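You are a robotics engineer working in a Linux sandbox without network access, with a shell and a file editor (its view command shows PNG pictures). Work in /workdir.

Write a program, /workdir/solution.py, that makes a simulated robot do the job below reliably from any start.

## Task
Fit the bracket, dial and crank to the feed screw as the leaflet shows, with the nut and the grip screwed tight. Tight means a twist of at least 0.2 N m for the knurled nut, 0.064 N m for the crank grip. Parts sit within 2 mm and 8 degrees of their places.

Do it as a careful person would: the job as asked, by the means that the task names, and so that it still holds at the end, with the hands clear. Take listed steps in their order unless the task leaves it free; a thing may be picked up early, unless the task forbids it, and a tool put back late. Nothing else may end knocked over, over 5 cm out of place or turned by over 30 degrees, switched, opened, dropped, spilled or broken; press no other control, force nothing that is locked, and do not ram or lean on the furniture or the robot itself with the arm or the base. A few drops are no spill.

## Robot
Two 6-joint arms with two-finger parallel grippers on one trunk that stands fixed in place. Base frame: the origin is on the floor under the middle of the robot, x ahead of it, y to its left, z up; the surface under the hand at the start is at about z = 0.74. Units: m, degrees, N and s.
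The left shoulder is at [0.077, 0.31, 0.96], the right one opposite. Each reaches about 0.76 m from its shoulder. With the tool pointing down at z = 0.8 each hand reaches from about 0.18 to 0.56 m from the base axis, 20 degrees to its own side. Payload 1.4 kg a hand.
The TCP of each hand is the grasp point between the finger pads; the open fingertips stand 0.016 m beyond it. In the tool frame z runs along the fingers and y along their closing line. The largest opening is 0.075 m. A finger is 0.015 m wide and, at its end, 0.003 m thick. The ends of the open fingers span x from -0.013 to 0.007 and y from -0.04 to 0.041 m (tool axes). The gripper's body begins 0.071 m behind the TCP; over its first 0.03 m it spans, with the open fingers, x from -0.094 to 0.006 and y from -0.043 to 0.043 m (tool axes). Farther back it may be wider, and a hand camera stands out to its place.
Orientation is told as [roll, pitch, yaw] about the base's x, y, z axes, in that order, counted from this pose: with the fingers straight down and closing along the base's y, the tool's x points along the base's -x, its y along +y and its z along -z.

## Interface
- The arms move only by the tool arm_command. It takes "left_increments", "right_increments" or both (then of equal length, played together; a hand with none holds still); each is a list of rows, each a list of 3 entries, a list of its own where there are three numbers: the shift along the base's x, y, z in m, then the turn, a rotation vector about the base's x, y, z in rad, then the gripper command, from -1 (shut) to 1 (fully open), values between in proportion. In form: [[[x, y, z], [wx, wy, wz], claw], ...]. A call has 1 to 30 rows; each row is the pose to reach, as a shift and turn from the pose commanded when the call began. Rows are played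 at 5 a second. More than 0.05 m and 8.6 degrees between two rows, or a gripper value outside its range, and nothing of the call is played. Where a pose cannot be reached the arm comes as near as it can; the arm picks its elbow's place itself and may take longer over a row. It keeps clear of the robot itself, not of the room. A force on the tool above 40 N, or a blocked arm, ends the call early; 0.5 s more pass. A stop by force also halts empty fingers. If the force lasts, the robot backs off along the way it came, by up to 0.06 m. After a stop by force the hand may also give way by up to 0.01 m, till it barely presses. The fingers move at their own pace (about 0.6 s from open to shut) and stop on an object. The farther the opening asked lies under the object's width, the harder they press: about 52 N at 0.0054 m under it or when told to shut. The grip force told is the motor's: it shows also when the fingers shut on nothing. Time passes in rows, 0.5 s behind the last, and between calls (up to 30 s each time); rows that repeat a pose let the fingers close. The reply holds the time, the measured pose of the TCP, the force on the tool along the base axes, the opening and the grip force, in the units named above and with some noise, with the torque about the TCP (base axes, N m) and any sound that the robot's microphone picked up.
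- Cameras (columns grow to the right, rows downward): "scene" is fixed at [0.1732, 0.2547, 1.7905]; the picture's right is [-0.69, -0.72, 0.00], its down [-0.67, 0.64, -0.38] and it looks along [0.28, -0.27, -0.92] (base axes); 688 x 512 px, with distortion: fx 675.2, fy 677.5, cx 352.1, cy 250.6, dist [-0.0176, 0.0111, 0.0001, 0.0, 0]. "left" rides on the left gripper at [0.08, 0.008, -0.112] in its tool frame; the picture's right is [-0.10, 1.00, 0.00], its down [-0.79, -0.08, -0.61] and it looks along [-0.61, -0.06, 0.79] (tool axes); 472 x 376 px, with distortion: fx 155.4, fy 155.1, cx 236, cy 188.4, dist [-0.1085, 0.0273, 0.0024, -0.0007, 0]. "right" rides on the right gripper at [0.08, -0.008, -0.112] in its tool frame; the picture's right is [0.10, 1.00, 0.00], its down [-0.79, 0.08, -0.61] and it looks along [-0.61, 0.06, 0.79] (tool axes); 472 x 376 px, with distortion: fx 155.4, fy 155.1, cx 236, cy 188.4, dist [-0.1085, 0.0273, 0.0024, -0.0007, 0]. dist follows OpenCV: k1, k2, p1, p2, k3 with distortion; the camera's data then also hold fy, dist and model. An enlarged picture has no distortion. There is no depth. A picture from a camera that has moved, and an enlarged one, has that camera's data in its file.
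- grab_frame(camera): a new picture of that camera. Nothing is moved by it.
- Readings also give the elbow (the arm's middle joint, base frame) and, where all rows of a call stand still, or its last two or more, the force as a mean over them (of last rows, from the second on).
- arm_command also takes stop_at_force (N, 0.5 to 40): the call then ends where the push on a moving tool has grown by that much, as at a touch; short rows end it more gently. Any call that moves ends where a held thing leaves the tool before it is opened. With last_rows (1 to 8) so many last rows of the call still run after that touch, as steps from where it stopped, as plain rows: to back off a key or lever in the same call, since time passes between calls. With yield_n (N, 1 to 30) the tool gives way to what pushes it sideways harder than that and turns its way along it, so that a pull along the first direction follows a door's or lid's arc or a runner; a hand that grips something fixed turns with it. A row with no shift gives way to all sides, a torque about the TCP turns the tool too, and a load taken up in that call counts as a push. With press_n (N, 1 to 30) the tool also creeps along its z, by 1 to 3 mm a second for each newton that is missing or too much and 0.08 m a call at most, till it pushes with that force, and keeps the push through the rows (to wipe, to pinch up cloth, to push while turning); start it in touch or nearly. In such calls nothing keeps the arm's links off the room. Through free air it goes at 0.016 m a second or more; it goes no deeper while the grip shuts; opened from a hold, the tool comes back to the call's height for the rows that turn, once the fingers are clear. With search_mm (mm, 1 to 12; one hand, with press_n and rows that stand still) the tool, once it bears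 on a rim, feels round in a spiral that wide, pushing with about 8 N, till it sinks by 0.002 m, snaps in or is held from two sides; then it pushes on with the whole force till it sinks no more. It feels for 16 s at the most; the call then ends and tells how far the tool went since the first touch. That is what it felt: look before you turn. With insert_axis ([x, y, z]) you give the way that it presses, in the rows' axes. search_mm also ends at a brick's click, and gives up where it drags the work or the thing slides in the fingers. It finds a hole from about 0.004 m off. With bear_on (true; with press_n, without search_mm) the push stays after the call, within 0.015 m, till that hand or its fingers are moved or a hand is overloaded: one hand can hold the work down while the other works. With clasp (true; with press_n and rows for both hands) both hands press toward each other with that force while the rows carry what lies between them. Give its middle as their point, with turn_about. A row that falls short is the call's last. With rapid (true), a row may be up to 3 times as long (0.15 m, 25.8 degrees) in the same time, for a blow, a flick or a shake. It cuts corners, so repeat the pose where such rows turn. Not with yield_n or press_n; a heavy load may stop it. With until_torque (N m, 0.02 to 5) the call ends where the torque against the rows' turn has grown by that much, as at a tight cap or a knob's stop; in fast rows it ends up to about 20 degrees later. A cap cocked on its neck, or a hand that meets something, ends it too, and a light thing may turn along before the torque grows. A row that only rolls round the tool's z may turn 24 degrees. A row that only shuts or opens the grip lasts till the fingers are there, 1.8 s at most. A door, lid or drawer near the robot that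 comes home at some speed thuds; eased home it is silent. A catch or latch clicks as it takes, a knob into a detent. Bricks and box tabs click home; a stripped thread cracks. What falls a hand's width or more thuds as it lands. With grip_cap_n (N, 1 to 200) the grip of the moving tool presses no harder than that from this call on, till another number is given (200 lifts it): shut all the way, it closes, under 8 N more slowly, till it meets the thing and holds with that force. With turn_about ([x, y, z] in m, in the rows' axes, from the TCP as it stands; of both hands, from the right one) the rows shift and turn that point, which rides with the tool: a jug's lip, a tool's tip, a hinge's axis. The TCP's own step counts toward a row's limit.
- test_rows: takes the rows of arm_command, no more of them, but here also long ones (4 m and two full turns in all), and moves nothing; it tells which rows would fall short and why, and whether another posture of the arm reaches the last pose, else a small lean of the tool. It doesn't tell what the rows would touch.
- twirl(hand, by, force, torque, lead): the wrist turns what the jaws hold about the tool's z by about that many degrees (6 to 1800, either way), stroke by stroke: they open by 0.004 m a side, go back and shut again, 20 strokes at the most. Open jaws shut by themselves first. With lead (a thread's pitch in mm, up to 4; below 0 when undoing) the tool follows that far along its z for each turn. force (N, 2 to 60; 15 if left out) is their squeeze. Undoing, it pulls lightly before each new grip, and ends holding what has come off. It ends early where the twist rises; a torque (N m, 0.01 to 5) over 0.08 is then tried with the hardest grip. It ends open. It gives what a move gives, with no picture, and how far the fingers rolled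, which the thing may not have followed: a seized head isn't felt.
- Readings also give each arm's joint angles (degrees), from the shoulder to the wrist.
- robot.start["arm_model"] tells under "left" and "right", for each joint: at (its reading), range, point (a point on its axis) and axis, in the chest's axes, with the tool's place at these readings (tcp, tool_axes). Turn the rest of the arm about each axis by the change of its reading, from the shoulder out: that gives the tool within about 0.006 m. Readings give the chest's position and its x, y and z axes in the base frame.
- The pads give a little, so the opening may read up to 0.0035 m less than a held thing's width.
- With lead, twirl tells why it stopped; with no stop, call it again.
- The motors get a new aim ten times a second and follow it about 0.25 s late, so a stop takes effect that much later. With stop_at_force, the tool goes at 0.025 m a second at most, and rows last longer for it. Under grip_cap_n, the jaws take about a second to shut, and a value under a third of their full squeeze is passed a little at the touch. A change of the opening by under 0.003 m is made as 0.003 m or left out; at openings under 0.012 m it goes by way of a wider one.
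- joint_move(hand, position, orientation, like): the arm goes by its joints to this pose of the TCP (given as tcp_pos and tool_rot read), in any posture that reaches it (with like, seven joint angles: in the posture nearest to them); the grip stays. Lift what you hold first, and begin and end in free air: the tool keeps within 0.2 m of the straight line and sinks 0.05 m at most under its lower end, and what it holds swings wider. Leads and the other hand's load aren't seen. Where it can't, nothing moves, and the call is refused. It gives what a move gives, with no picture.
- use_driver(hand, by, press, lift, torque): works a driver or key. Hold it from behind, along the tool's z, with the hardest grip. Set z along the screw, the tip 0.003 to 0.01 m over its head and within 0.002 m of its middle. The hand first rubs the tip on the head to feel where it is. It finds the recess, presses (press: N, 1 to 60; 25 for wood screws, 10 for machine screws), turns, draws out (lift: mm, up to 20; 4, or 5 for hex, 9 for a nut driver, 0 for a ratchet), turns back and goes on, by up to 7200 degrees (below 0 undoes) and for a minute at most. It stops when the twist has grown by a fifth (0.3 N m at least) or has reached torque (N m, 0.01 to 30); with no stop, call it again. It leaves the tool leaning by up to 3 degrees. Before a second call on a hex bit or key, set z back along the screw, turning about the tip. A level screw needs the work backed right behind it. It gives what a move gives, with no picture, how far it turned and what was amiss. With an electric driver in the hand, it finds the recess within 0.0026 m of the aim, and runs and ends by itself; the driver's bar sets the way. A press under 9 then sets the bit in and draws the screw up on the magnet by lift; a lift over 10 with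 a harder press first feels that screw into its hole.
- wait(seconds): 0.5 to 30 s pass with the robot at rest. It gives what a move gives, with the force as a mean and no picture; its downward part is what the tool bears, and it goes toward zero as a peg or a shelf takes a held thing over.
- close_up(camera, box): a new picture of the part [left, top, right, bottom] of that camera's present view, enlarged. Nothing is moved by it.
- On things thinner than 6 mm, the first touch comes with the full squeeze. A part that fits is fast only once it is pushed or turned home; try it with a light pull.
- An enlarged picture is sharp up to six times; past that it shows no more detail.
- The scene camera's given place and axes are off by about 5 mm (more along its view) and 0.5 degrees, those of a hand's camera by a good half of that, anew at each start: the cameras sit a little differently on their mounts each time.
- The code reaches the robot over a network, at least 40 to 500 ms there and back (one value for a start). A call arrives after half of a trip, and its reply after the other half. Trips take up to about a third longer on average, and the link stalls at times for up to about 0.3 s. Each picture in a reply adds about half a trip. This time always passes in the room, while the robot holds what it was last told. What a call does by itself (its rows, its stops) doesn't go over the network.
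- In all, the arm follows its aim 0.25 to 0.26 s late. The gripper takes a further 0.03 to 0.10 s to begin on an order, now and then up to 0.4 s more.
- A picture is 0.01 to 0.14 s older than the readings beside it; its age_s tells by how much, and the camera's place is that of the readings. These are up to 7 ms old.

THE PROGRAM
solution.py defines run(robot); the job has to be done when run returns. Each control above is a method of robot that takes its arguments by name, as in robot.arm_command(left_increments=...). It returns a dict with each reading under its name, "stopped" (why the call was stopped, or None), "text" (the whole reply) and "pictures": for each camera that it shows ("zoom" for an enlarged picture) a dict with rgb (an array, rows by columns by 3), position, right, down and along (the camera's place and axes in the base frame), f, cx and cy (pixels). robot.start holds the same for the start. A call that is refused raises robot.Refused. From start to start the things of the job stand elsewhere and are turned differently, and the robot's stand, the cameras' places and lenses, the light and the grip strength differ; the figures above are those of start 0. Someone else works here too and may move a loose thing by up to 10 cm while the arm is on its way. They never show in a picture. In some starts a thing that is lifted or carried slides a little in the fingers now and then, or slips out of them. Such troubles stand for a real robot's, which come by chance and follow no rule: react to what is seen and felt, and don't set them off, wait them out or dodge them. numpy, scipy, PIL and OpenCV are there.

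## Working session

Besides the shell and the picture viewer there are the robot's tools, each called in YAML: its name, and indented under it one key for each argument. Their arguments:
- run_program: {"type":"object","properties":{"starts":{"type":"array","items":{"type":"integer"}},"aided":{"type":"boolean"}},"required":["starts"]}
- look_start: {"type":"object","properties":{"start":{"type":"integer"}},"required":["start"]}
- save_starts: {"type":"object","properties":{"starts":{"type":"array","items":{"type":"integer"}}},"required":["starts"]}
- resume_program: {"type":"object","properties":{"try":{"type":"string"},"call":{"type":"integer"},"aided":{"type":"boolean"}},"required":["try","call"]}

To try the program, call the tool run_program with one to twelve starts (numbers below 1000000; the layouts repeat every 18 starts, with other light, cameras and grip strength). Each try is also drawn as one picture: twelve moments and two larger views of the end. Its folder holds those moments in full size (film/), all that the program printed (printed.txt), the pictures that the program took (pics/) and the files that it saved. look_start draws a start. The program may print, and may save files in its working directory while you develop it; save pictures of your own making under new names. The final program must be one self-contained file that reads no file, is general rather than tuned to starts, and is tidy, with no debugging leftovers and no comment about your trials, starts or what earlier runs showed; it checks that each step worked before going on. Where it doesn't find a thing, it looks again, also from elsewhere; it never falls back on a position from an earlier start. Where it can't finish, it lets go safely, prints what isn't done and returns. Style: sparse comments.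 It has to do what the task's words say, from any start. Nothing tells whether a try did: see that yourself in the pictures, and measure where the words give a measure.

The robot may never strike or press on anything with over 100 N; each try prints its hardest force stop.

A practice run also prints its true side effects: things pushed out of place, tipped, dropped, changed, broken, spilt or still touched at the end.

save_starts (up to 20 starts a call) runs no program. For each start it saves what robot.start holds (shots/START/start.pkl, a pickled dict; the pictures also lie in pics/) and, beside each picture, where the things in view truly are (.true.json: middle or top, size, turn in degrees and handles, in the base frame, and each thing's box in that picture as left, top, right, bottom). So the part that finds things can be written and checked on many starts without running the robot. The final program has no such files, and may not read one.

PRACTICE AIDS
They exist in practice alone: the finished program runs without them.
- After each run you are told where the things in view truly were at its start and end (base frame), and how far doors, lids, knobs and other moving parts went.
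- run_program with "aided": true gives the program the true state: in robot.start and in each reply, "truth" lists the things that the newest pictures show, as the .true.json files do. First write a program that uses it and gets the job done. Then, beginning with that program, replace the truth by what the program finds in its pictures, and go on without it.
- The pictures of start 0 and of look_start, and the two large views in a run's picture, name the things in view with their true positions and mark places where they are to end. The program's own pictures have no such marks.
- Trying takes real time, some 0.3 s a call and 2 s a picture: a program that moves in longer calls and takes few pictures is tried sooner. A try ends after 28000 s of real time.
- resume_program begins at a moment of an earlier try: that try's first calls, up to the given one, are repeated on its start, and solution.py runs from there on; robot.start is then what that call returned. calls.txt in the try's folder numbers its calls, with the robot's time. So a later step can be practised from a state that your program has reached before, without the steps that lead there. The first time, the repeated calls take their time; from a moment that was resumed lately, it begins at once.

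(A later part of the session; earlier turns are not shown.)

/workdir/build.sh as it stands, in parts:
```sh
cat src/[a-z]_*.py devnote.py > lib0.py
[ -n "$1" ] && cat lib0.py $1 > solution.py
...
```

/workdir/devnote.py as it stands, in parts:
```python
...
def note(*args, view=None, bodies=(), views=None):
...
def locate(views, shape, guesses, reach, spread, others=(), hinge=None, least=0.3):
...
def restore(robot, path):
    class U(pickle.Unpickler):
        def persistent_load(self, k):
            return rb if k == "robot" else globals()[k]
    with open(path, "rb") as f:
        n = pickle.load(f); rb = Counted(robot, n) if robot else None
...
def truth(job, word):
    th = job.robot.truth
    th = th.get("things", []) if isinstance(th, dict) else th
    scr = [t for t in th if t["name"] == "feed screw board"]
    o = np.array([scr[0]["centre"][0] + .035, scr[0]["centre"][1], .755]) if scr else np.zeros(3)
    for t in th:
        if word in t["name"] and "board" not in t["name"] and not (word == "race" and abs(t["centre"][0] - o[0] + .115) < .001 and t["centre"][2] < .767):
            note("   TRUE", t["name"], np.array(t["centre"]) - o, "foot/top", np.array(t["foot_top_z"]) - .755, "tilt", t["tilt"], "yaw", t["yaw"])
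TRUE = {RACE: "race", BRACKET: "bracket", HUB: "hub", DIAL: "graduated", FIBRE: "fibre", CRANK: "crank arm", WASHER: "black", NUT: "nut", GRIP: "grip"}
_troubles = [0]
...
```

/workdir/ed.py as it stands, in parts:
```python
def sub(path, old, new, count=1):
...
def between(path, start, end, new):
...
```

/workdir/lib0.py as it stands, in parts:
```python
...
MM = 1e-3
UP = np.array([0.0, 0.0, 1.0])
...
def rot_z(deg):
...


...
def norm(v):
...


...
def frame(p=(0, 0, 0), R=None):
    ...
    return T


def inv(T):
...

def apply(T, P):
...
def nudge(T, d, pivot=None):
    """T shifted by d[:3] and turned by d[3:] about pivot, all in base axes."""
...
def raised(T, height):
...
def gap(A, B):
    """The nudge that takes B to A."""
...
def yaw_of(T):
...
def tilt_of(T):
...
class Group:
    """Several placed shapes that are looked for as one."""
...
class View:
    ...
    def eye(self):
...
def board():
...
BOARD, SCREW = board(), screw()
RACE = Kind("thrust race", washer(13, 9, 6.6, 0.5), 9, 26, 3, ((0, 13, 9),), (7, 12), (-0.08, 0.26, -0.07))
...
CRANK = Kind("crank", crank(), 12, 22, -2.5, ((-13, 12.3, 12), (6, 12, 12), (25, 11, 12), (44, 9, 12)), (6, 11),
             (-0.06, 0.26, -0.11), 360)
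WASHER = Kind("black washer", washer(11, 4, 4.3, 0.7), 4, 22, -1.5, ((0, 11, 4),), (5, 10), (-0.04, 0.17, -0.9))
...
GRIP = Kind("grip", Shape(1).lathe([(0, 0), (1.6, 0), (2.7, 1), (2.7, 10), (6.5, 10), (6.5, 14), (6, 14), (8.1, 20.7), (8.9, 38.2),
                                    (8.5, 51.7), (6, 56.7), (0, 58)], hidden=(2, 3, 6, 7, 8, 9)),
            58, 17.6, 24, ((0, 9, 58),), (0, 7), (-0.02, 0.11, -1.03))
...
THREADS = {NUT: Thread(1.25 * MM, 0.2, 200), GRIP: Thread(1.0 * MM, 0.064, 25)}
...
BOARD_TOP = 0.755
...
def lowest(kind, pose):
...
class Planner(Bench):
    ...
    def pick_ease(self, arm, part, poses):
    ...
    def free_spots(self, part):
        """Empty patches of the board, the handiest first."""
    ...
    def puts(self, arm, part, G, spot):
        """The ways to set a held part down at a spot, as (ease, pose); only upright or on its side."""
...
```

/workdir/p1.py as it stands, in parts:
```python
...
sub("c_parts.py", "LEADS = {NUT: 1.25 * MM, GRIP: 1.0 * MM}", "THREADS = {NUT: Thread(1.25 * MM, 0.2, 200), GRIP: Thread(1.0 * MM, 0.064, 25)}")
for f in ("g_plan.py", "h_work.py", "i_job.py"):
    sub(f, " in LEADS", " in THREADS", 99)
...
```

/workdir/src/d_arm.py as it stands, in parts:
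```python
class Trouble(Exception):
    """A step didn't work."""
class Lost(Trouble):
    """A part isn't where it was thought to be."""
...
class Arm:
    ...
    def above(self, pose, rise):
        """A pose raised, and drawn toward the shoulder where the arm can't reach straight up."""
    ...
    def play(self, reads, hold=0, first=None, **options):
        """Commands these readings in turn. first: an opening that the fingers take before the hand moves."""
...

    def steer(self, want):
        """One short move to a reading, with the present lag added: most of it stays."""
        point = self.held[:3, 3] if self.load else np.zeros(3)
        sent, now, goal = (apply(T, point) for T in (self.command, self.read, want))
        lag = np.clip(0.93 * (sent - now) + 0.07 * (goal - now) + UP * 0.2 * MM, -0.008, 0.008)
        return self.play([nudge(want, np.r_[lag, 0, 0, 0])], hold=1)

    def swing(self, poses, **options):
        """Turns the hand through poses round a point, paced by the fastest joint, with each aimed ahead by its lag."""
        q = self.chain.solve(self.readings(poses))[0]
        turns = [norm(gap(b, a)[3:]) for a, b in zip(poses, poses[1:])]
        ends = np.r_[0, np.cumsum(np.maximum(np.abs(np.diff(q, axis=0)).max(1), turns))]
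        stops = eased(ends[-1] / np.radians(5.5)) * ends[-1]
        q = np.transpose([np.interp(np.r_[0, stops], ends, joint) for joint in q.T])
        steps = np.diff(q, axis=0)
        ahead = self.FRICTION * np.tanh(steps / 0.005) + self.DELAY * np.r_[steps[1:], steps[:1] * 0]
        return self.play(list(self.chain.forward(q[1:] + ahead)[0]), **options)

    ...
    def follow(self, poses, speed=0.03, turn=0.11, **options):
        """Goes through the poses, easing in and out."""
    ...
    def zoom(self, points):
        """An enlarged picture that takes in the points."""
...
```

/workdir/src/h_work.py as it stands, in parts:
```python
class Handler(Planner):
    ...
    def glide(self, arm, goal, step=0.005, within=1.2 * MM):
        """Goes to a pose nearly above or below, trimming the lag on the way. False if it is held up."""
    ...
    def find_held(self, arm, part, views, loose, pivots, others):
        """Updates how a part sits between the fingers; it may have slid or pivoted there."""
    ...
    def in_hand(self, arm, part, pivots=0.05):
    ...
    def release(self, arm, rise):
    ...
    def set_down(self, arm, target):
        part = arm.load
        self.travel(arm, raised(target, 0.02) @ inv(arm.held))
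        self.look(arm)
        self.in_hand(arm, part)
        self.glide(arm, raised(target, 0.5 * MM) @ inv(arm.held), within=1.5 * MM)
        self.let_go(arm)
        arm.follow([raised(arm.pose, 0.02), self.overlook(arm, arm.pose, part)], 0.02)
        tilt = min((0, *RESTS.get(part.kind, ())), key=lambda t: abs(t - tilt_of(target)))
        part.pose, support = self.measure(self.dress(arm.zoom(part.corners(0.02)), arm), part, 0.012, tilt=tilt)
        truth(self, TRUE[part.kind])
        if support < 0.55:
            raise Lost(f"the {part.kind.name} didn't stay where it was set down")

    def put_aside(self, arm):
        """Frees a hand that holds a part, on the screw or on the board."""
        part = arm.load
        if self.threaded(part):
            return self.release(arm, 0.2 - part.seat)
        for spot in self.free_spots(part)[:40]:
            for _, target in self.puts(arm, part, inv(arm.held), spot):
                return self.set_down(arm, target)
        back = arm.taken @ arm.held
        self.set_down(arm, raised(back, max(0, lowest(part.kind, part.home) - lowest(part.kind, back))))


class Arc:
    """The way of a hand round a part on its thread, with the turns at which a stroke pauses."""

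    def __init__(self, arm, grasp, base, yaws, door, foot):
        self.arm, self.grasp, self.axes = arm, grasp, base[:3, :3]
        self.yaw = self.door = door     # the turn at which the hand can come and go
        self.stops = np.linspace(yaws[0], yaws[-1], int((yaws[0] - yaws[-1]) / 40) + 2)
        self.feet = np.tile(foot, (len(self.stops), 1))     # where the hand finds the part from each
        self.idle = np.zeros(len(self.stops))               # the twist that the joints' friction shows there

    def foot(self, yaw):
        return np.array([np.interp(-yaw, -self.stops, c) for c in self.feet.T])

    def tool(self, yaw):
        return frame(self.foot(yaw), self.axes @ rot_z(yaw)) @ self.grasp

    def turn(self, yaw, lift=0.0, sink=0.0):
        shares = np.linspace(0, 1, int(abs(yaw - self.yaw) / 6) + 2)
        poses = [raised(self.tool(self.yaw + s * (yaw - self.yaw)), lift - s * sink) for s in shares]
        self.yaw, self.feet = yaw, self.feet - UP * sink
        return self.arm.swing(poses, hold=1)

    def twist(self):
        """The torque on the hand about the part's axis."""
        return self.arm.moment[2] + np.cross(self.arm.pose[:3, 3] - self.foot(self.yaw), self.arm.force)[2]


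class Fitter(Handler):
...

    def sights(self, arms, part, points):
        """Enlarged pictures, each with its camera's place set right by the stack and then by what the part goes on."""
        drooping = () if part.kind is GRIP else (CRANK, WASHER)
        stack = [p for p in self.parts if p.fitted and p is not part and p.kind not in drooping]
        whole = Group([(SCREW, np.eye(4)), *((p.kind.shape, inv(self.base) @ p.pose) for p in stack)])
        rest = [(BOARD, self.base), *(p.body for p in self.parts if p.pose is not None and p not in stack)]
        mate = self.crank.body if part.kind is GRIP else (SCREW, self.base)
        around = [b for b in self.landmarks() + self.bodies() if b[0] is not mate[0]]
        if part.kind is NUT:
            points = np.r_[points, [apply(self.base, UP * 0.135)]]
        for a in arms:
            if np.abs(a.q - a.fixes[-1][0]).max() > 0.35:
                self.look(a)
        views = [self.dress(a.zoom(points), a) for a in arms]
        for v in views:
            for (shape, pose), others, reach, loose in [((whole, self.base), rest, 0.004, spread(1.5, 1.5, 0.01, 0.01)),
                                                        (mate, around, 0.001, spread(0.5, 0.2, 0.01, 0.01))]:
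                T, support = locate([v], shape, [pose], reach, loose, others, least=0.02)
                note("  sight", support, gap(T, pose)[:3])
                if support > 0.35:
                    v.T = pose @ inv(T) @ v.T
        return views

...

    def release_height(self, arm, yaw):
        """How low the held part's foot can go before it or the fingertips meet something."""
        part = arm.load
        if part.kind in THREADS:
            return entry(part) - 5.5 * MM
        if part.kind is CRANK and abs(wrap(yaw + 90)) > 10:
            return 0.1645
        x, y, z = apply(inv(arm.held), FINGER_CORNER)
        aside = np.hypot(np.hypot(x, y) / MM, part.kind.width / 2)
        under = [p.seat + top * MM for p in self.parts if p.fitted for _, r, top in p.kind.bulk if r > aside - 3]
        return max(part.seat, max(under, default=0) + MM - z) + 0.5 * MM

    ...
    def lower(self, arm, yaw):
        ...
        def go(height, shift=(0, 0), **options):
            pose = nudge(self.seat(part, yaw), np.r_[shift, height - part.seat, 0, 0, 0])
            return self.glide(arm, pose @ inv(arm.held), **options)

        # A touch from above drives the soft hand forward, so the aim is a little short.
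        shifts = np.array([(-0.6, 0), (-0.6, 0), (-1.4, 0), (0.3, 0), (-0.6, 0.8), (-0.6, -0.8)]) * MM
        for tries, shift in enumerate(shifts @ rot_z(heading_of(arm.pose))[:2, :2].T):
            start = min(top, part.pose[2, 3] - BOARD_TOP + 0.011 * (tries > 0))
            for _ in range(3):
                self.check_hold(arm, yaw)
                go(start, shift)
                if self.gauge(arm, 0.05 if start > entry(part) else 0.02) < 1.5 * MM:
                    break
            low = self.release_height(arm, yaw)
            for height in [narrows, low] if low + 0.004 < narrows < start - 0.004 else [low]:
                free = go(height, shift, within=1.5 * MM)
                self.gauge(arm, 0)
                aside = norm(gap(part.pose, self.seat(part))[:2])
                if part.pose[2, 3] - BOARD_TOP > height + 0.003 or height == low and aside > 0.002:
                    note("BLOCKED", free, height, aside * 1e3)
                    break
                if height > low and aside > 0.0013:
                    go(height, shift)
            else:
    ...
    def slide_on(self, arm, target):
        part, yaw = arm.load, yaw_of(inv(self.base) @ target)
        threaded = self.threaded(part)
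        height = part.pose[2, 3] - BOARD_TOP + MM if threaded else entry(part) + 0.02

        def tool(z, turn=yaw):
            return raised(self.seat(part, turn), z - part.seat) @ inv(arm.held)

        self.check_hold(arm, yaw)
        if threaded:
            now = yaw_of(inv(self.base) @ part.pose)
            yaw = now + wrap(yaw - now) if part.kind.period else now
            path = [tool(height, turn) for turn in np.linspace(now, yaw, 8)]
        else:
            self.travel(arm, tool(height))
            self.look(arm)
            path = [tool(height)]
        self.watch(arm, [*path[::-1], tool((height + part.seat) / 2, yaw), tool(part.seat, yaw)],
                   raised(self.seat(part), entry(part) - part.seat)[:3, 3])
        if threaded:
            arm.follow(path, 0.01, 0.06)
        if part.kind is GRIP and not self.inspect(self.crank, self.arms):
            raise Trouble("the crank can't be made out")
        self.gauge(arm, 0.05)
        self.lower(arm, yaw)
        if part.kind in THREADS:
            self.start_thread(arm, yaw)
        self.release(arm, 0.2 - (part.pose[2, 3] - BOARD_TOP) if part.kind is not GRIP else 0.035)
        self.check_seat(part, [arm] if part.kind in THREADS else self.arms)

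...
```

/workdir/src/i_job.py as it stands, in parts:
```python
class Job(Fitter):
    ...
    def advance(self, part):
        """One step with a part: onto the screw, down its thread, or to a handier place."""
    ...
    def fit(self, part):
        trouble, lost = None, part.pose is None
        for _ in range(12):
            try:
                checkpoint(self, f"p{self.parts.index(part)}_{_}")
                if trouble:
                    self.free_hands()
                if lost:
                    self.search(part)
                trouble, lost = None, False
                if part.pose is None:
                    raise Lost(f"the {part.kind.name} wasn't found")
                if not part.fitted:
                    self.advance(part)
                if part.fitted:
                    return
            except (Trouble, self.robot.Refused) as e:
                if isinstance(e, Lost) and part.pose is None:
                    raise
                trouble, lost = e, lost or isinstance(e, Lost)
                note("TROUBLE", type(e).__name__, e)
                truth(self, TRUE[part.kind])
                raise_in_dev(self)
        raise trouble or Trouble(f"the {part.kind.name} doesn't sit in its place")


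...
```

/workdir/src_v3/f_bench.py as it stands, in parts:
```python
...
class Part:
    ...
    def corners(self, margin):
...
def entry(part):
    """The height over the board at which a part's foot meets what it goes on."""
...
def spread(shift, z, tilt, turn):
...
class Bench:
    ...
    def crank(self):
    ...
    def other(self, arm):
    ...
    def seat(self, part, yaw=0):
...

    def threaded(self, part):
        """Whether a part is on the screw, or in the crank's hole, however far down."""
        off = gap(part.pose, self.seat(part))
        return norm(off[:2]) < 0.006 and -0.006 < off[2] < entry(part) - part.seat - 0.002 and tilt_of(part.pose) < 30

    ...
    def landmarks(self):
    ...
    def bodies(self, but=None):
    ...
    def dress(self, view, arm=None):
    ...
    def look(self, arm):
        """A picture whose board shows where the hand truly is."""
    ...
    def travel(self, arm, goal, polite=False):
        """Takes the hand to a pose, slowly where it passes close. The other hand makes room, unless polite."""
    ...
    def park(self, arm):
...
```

View /tmp/m.png

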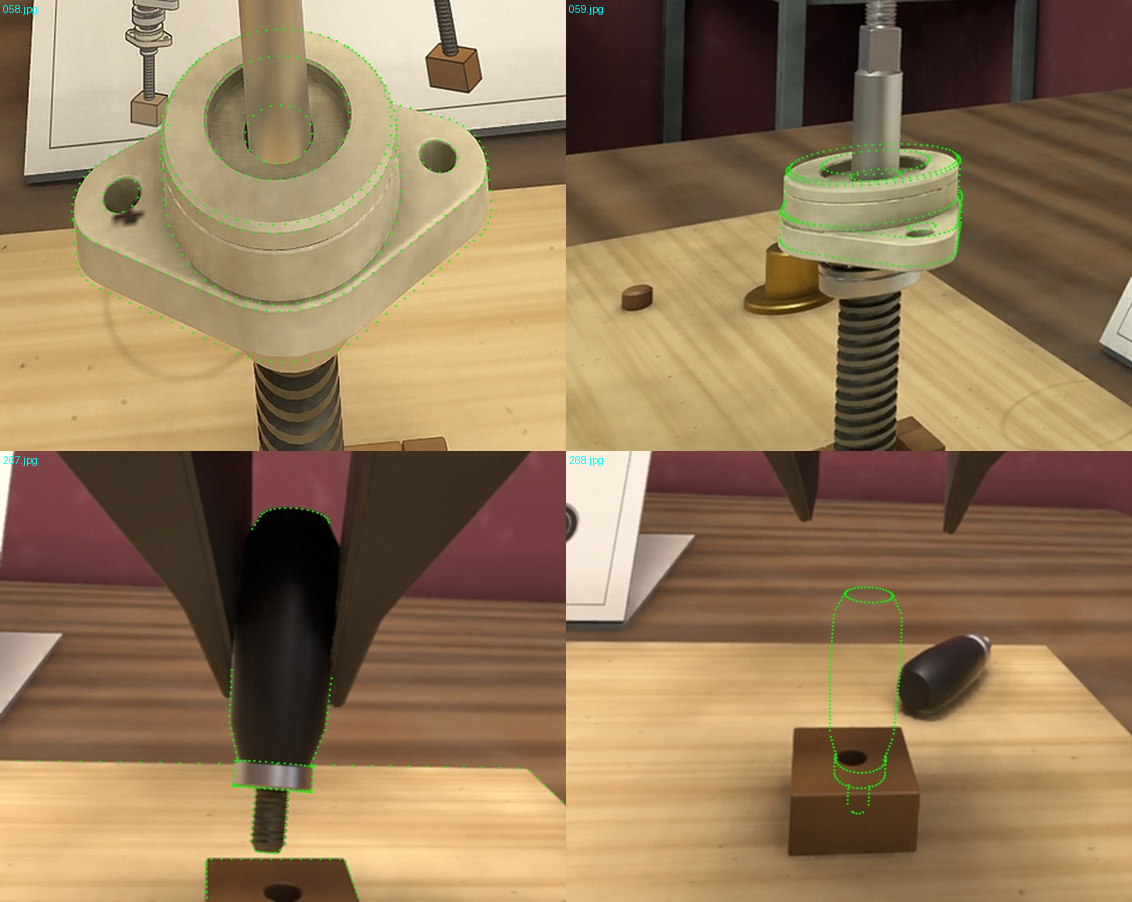

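```bash
cd /workdir && python - <<'EOF'
from ed import *
between("d_arm.py", "    def steer(", "    def swing(", '''    def steer(self, want):
        """One short move to a reading, keeping the present lag. Sideways the soft wrist adds to a step, so it is cut."""
        point = self.held[:3, 3] if self.load else np.zeros(3)
        sent, now, goal = (apply(T, point) for T in (self.command, self.read, want))
        lag = np.clip(sent - now - [0.4, 0.4, 0.05] * (goal - now), -0.008, 0.008)
        return self.play([nudge(want, np.r_[lag, 0, 0, 0])], hold=1)

''')
between("h_work.py", "    def sights(", "    def release_height(", '''    def register(self, view, shape, pose, others, reach, loose):
        """Sets a camera's place right by a thing whose place is known."""
        T, support = locate([view], shape, [pose], reach, loose, others, least=0.02)
        note("  sight", support, gap(T, pose)[:3])
        if support > 0.35:
            view.T = pose @ inv(T) @ view.T

    def sights(self, arms, part, points):
        """Enlarged pictures, each with its camera's place set right by the stack and then by what the part goes on."""
        stack = [p for p in self.parts if p.fitted and p is not part and p.kind not in (CRANK, WASHER)]
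        whole = Group([(SCREW, np.eye(4)), *((p.kind.shape, inv(self.base) @ p.pose) for p in stack)])
        rest = [(BOARD, self.base), *(p.body for p in self.parts if p.pose is not None and p not in stack)]
        if part.kind in THREADS:
            points = np.r_[points, apply(self.base, [(x, y, 0.138) for x in (-0.02, 0.02) for y in (-0.02, 0.02)])]
        for a in arms:
            if np.abs(a.q - a.fixes[-1][0]).max() > 0.35:
                self.look(a)
        views = [self.dress(a.zoom(points), a) for a in arms]
        for v in views:
            self.register(v, whole, self.base, rest, 0.004, spread(1.5, 1.5, 0.01, 0.01))
        shape, pose = SCREW, self.base
        if part.kind is GRIP:
            self.find_standing(self.crank, views)
            shape, pose = self.crank.body
        for v in views:
            others = [b for b in self.landmarks() + self.bodies() if b[0] is not shape]
            self.register(v, shape, pose, others, 0.001, spread(0.5, 0.2, 0.01, 0.01))
        return views

    def gauge(self, arm, pivots):
        """Measures the held part against what it goes on, from both hands. Returns by how much it was off."""
        part = arm.load
        part.pose = arm.pose @ arm.held
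        before, mouth = gap(part.pose, self.seat(part)), np.r_[self.seat(part)[:2, 3], BOARD_TOP + entry(part)]
        points = np.r_[part.corners(0.006), [mouth, np.r_[mouth[:2], min(mouth[2], part.pose[2, 3]) - 0.025]]]
        views = self.sights([arm, self.other(arm)], part, points)
        stack = [(SCREW, self.base), *(p.body for p in self.parts if p.fitted)]
        seen = self.find_held(arm, part, views, 3, pivots, stack)
        truth(self, TRUE[part.kind])
        if not seen and not self.threaded(part):
            raise Trouble(f"the {part.kind.name} can't be made out over its place")
        return norm((gap(part.pose, self.seat(part)) - before)[:3])

    def find_standing(self, part, views, fall=0.0):
        """Measures a part that stands on the screw and may have fallen by up to `fall`. False if it isn't seen."""
        kind, others = part.kind, self.landmarks() + self.bodies(part)

        def attempt(guesses, reach, shift, z, tilt):
            return locate(views, kind.shape, guesses, reach, spread(shift, z, tilt, 4 if kind.period else 0), others)

        pose, support = attempt([raised(part.pose, -d) @ frame(R=rot_z(turn)) for d in np.linspace(0, fall, int(fall / 0.004) + 1)
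                                 for turn in (range(-9, 10, 2) if kind.period else [0])], 0.004, 0.7, 3, 2)
        if support < 0.75:
            seated = attempt([self.seat(part, yaw_of(inv(self.base) @ pose))], 0, 0.7, 0.7, 2)
            cocked = attempt([nudge(pose, np.r_[0, 0, 0, rot_z(way)[:, 0] * lean])
                              for way in range(0, 360, 45) for lean in (0.07, 0.14)], 0.004, 2, 3, 3)
            note("  first, seated, cocked", support, seated[1], cocked[1])
            pose, support = max((pose, support), seated, (cocked[0], cocked[1] - 0.08), key=lambda f: f[1])
        note("inspect", kind.name, support, gap(pose, self.seat(part)), views=views, bodies=[(kind.shape, pose)])
        truth(self, TRUE[kind])
        if support > 0.52:
            part.pose = pose
        return support > 0.52

    def inspect(self, part, arms, fall=0.0):
        views = self.sights(arms, part, np.r_[part.corners(0.008), part.corners(0.008) - UP * fall])
        return self.find_standing(part, views, fall)

''')
sub("h_work.py", '''        if part.kind is GRIP and not self.inspect(self.crank, self.arms):
            raise Trouble("the crank can't be made out")
''', "")
sub("h_work.py", '''        self.travel(arm, raised(target, 0.02) @ inv(arm.held))
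        self.look(arm)
        self.in_hand(arm, part)
        self.glide(arm, raised(target, 0.5 * MM) @ inv(arm.held), within=1.5 * MM)
''', '''        for _ in range(3):
            self.travel(arm, raised(target, 0.02) @ inv(arm.held))
            self.look(arm)
            self.in_hand(arm, part)
            self.glide(arm, raised(target, 0.5 * MM) @ inv(arm.held), within=1.5 * MM)
            if gap(part.pose, target)[2] < 0.005:
                break
''')
between("h_work.py", "    def put_aside(", "class Arc", '''    def put_aside(self, arm):
        """Frees a hand that holds a part, on the screw or on the board."""
        part, G = arm.load, inv(arm.held)
        if self.threaded(part, 0.004 if part.kind in THREADS else 0.008):
            return self.release(arm, 0.2 - part.seat)
        if norm(gap(part.pose, self.seat(part))[:2]) < 0.02:
            arm.follow([arm.above(arm.pose, max(0.005, BOARD_TOP + entry(part) + 0.02 - part.pose[2, 3]))], 0.01)
        if part.kind is GRIP and tilt_of(part.home) < 10:
            targets = [frame(part.home[:3, 3], rot_z(yaw)) for yaw in range(0, 360, 15)]
            ease = self.pick_ease(arm, part, [T @ G for T in targets])
            if ease.max() > 0:
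                return self.set_down(arm, targets[ease.argmax()])
        for spot in self.free_spots(part)[:40]:
            for _, target in self.puts(arm, part, G, spot):
                return self.set_down(arm, target)
        back = arm.taken @ arm.held
        self.set_down(arm, raised(back, max(0, lowest(part.kind, part.home) - lowest(part.kind, back))))


''')
sub("f_bench.py", '''    def threaded(self, part):
        """Whether a part is on the screw, or in the crank's hole, however far down."""''', '''    def threaded(self, part, depth=0.002):
        """Whether a part is on the screw, or in the crank's hole, by that depth at least."""''')
sub("f_bench.py", "entry(part) - part.seat - 0.002 and", "entry(part) - part.seat - depth and")
sub("i_job.py", '''                trouble, lost = None, False
                if part.pose is None:
                    raise Lost(f"the {part.kind.name} wasn't found")
                if not part.fitted:
                    self.advance(part)
''', '''                lost = False
                if part.pose is None:
                    raise Lost(f"the {part.kind.name} wasn't found")
                if not part.fitted:
                    self.advance(part)
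                trouble = None
''')
sub("i_job.py", "trouble, lost = e, lost or isinstance(e, Lost)", "trouble, lost = e, lost or isinstance(e, Lost) or trouble is not None")
sub("devnote.py", "        if word in t[\"name\"] and", "        if word == \"grip\" and t[\"name\"] in (\"feed screw\", \"screw bracket\", \"crank arm\", \"knurled nut\"): extra.append(f\"{t['name'][-5:]} {t['yaw']}\")\n        if word in t[\"name\"] and")
sub("devnote.py", "    for t in th:\n        if word ==", "    extra = []\n    for t in th:\n        if word ==")
sub("devnote.py", "TRUE = {RACE", "    if extra: note(\"   YAWS\", *extra)\nTRUE = {RACE")
EOF
cat > e28.py <<'EOF'


def run(robot):
    job = restore(robot, "/workdir/runs/038_start54/state_p9_0.pkl")
    try:
        job.fit(job.parts[9])
    except Trouble as e:
        note("GAVE UP", e)
    for a in job.arms: job.park(a)
EOF
sh build.sh e28.py; grep "CHECKPOINT p9_0" runs/038_start54/notes.txt; head -3 runs/038_start54/calls.txt | cut -c1-150; grep -l "restore(" e*.py | head -3; grep -h "restore(" e*.py | head -3
```

```text
39s CHECKPOINT p9_0 call 721 t 1124.3
1 2.9 s arm_command
2 6.8 s arm_command
3 7.0 s grab_frame
e10.py
e11.py
e12.py
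    b=restore(robot,'/workdir/runs/013_start18/state_survey.pkl')
    b=restore(robot,'/workdir/runs/015_start18/state_done5.pkl')
    b=restore(robot,'/workdir/runs/016_start18/state_done6.pkl')
```

```bash
cd /workdir && ls && cat e28.py && wc -l src/*.py && ls tries 2>/dev/null | tail -5
```

```text
base.py
build.sh
dev.py
devnote.py
dims.py
e0.py
e1.py
e10.py
e11.py
e12.py
e13.py
e14.py
e15.py
e16.py
e17.py
e18.py
e19.py
e2.py
e20.py
e21.py
e22.py
e23.py
e24.py
e25.py
e26.py
e27.py
e28.py
e3.py
e4.py
e5.py
e6.py
e7.py
e8.py
e9.py
ed.py
err.pkl
err1.py
err2.py
fing.py
fing2.py
hand.pkl
kin.py
lg.py
lib0.py
mont.py
nf.sh
p1.py
pfit.py
pics
plot.py
reach.py
runs
shots
show.sh
show_starts.py
solution.py
src
src_v1
src_v2
src_v3
start0
steer.pkl
survey.pkl
t1.py
t10.py
t11.py
t12.py
t13.py
t14.py
t15.py
t16.py
t17.py
t18.py
t19.py
t2.py
t20.py
t21.py
t22.py
t23.py
t24.py
t25.py
t26.py
t27.py
t28.py
t29.py
t3.py
t30.py
t31.py
t32.py
t4.py
t5.py
t6.py
t7.py
t8.py
t9.py


def run(robot):
    job = restore(robot, "/workdir/runs/038_start54/state_p9_0.pkl")
    try:
        job.fit(job.parts[9])
    except Trouble as e:
        note("GAVE UP", e)
    for a in job.arms: job.park(a)
  440 src/a_geom.py
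   80 src/b_kin.py
  143 src/c_parts.py
  208 src/d_arm.py
   76 src/e_scan.py
  354 src/f_bench.py
  158 src/g_plan.py
  445 src/h_work.py
   89 src/i_job.py
 1993 total
```

resume_program:
  try: "038_start54"
  call: 721
  aided: true

```text
start 54: the program ran to its end; ended at 1551 s after 214 calls; force stops 0; side effects: none; picture: runs/041_start54/film.png
truly, at the start (base frame, m): thrust race middle [0.365, 0.025, 0.766], turned -90.0 degrees; thrust race middle [0.365, 0.085, 0.766], turned -90.0 degrees; screw bracket middle [0.44, 0.041, 0.765], turned 139.0 degrees; dial hub middle [0.365, 0.239, 0.768], turned -8.0 degrees; graduated dial middle [0.541, 0.21, 0.764], turned -85.0 degrees; fibre washer middle [0.365, -0.195, 0.764], turned -90.0 degrees; crank arm middle [0.48, -0.249, 0.768], turned -90.0 degrees; black washer middle [0.365, -0.26, 0.764], turned -90.0 degrees; knurled nut middle [0.556, -0.176, 0.763], turned -171.0 degrees; crank grip middle [0.48, -0.355, 0.788], turned -90.0 degrees; feed screw middle [0.48, -0.085, 0.845], turned -90.0 degrees; feed screw board middle [0.445, -0.085, 0.758], turned -90.0 degrees
truly, at the end (base frame, m): thrust race middle [0.48, -0.085, 0.876], turned -94.0 degrees; thrust race middle [0.48, -0.085, 0.851], turned -112.0 degrees; screw bracket middle [0.48, -0.086, 0.866], turned 89.0 degrees; dial hub middle [0.48, -0.085, 0.894], turned -44.0 degrees; graduated dial middle [0.48, -0.085, 0.893], turned -119.0 degrees; fibre washer middle [0.48, -0.085, 0.904], turned -82.0 degrees; crank arm middle [0.478, -0.099, 0.913], turned -98.0 degrees; black washer middle [0.48, -0.085, 0.921], turned -79.0 degrees; knurled nut middle [0.48, -0.085, 0.93], turned 135.0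 degrees; crank grip middle [0.474, -0.129, 0.938], turned -11.0 degrees
```

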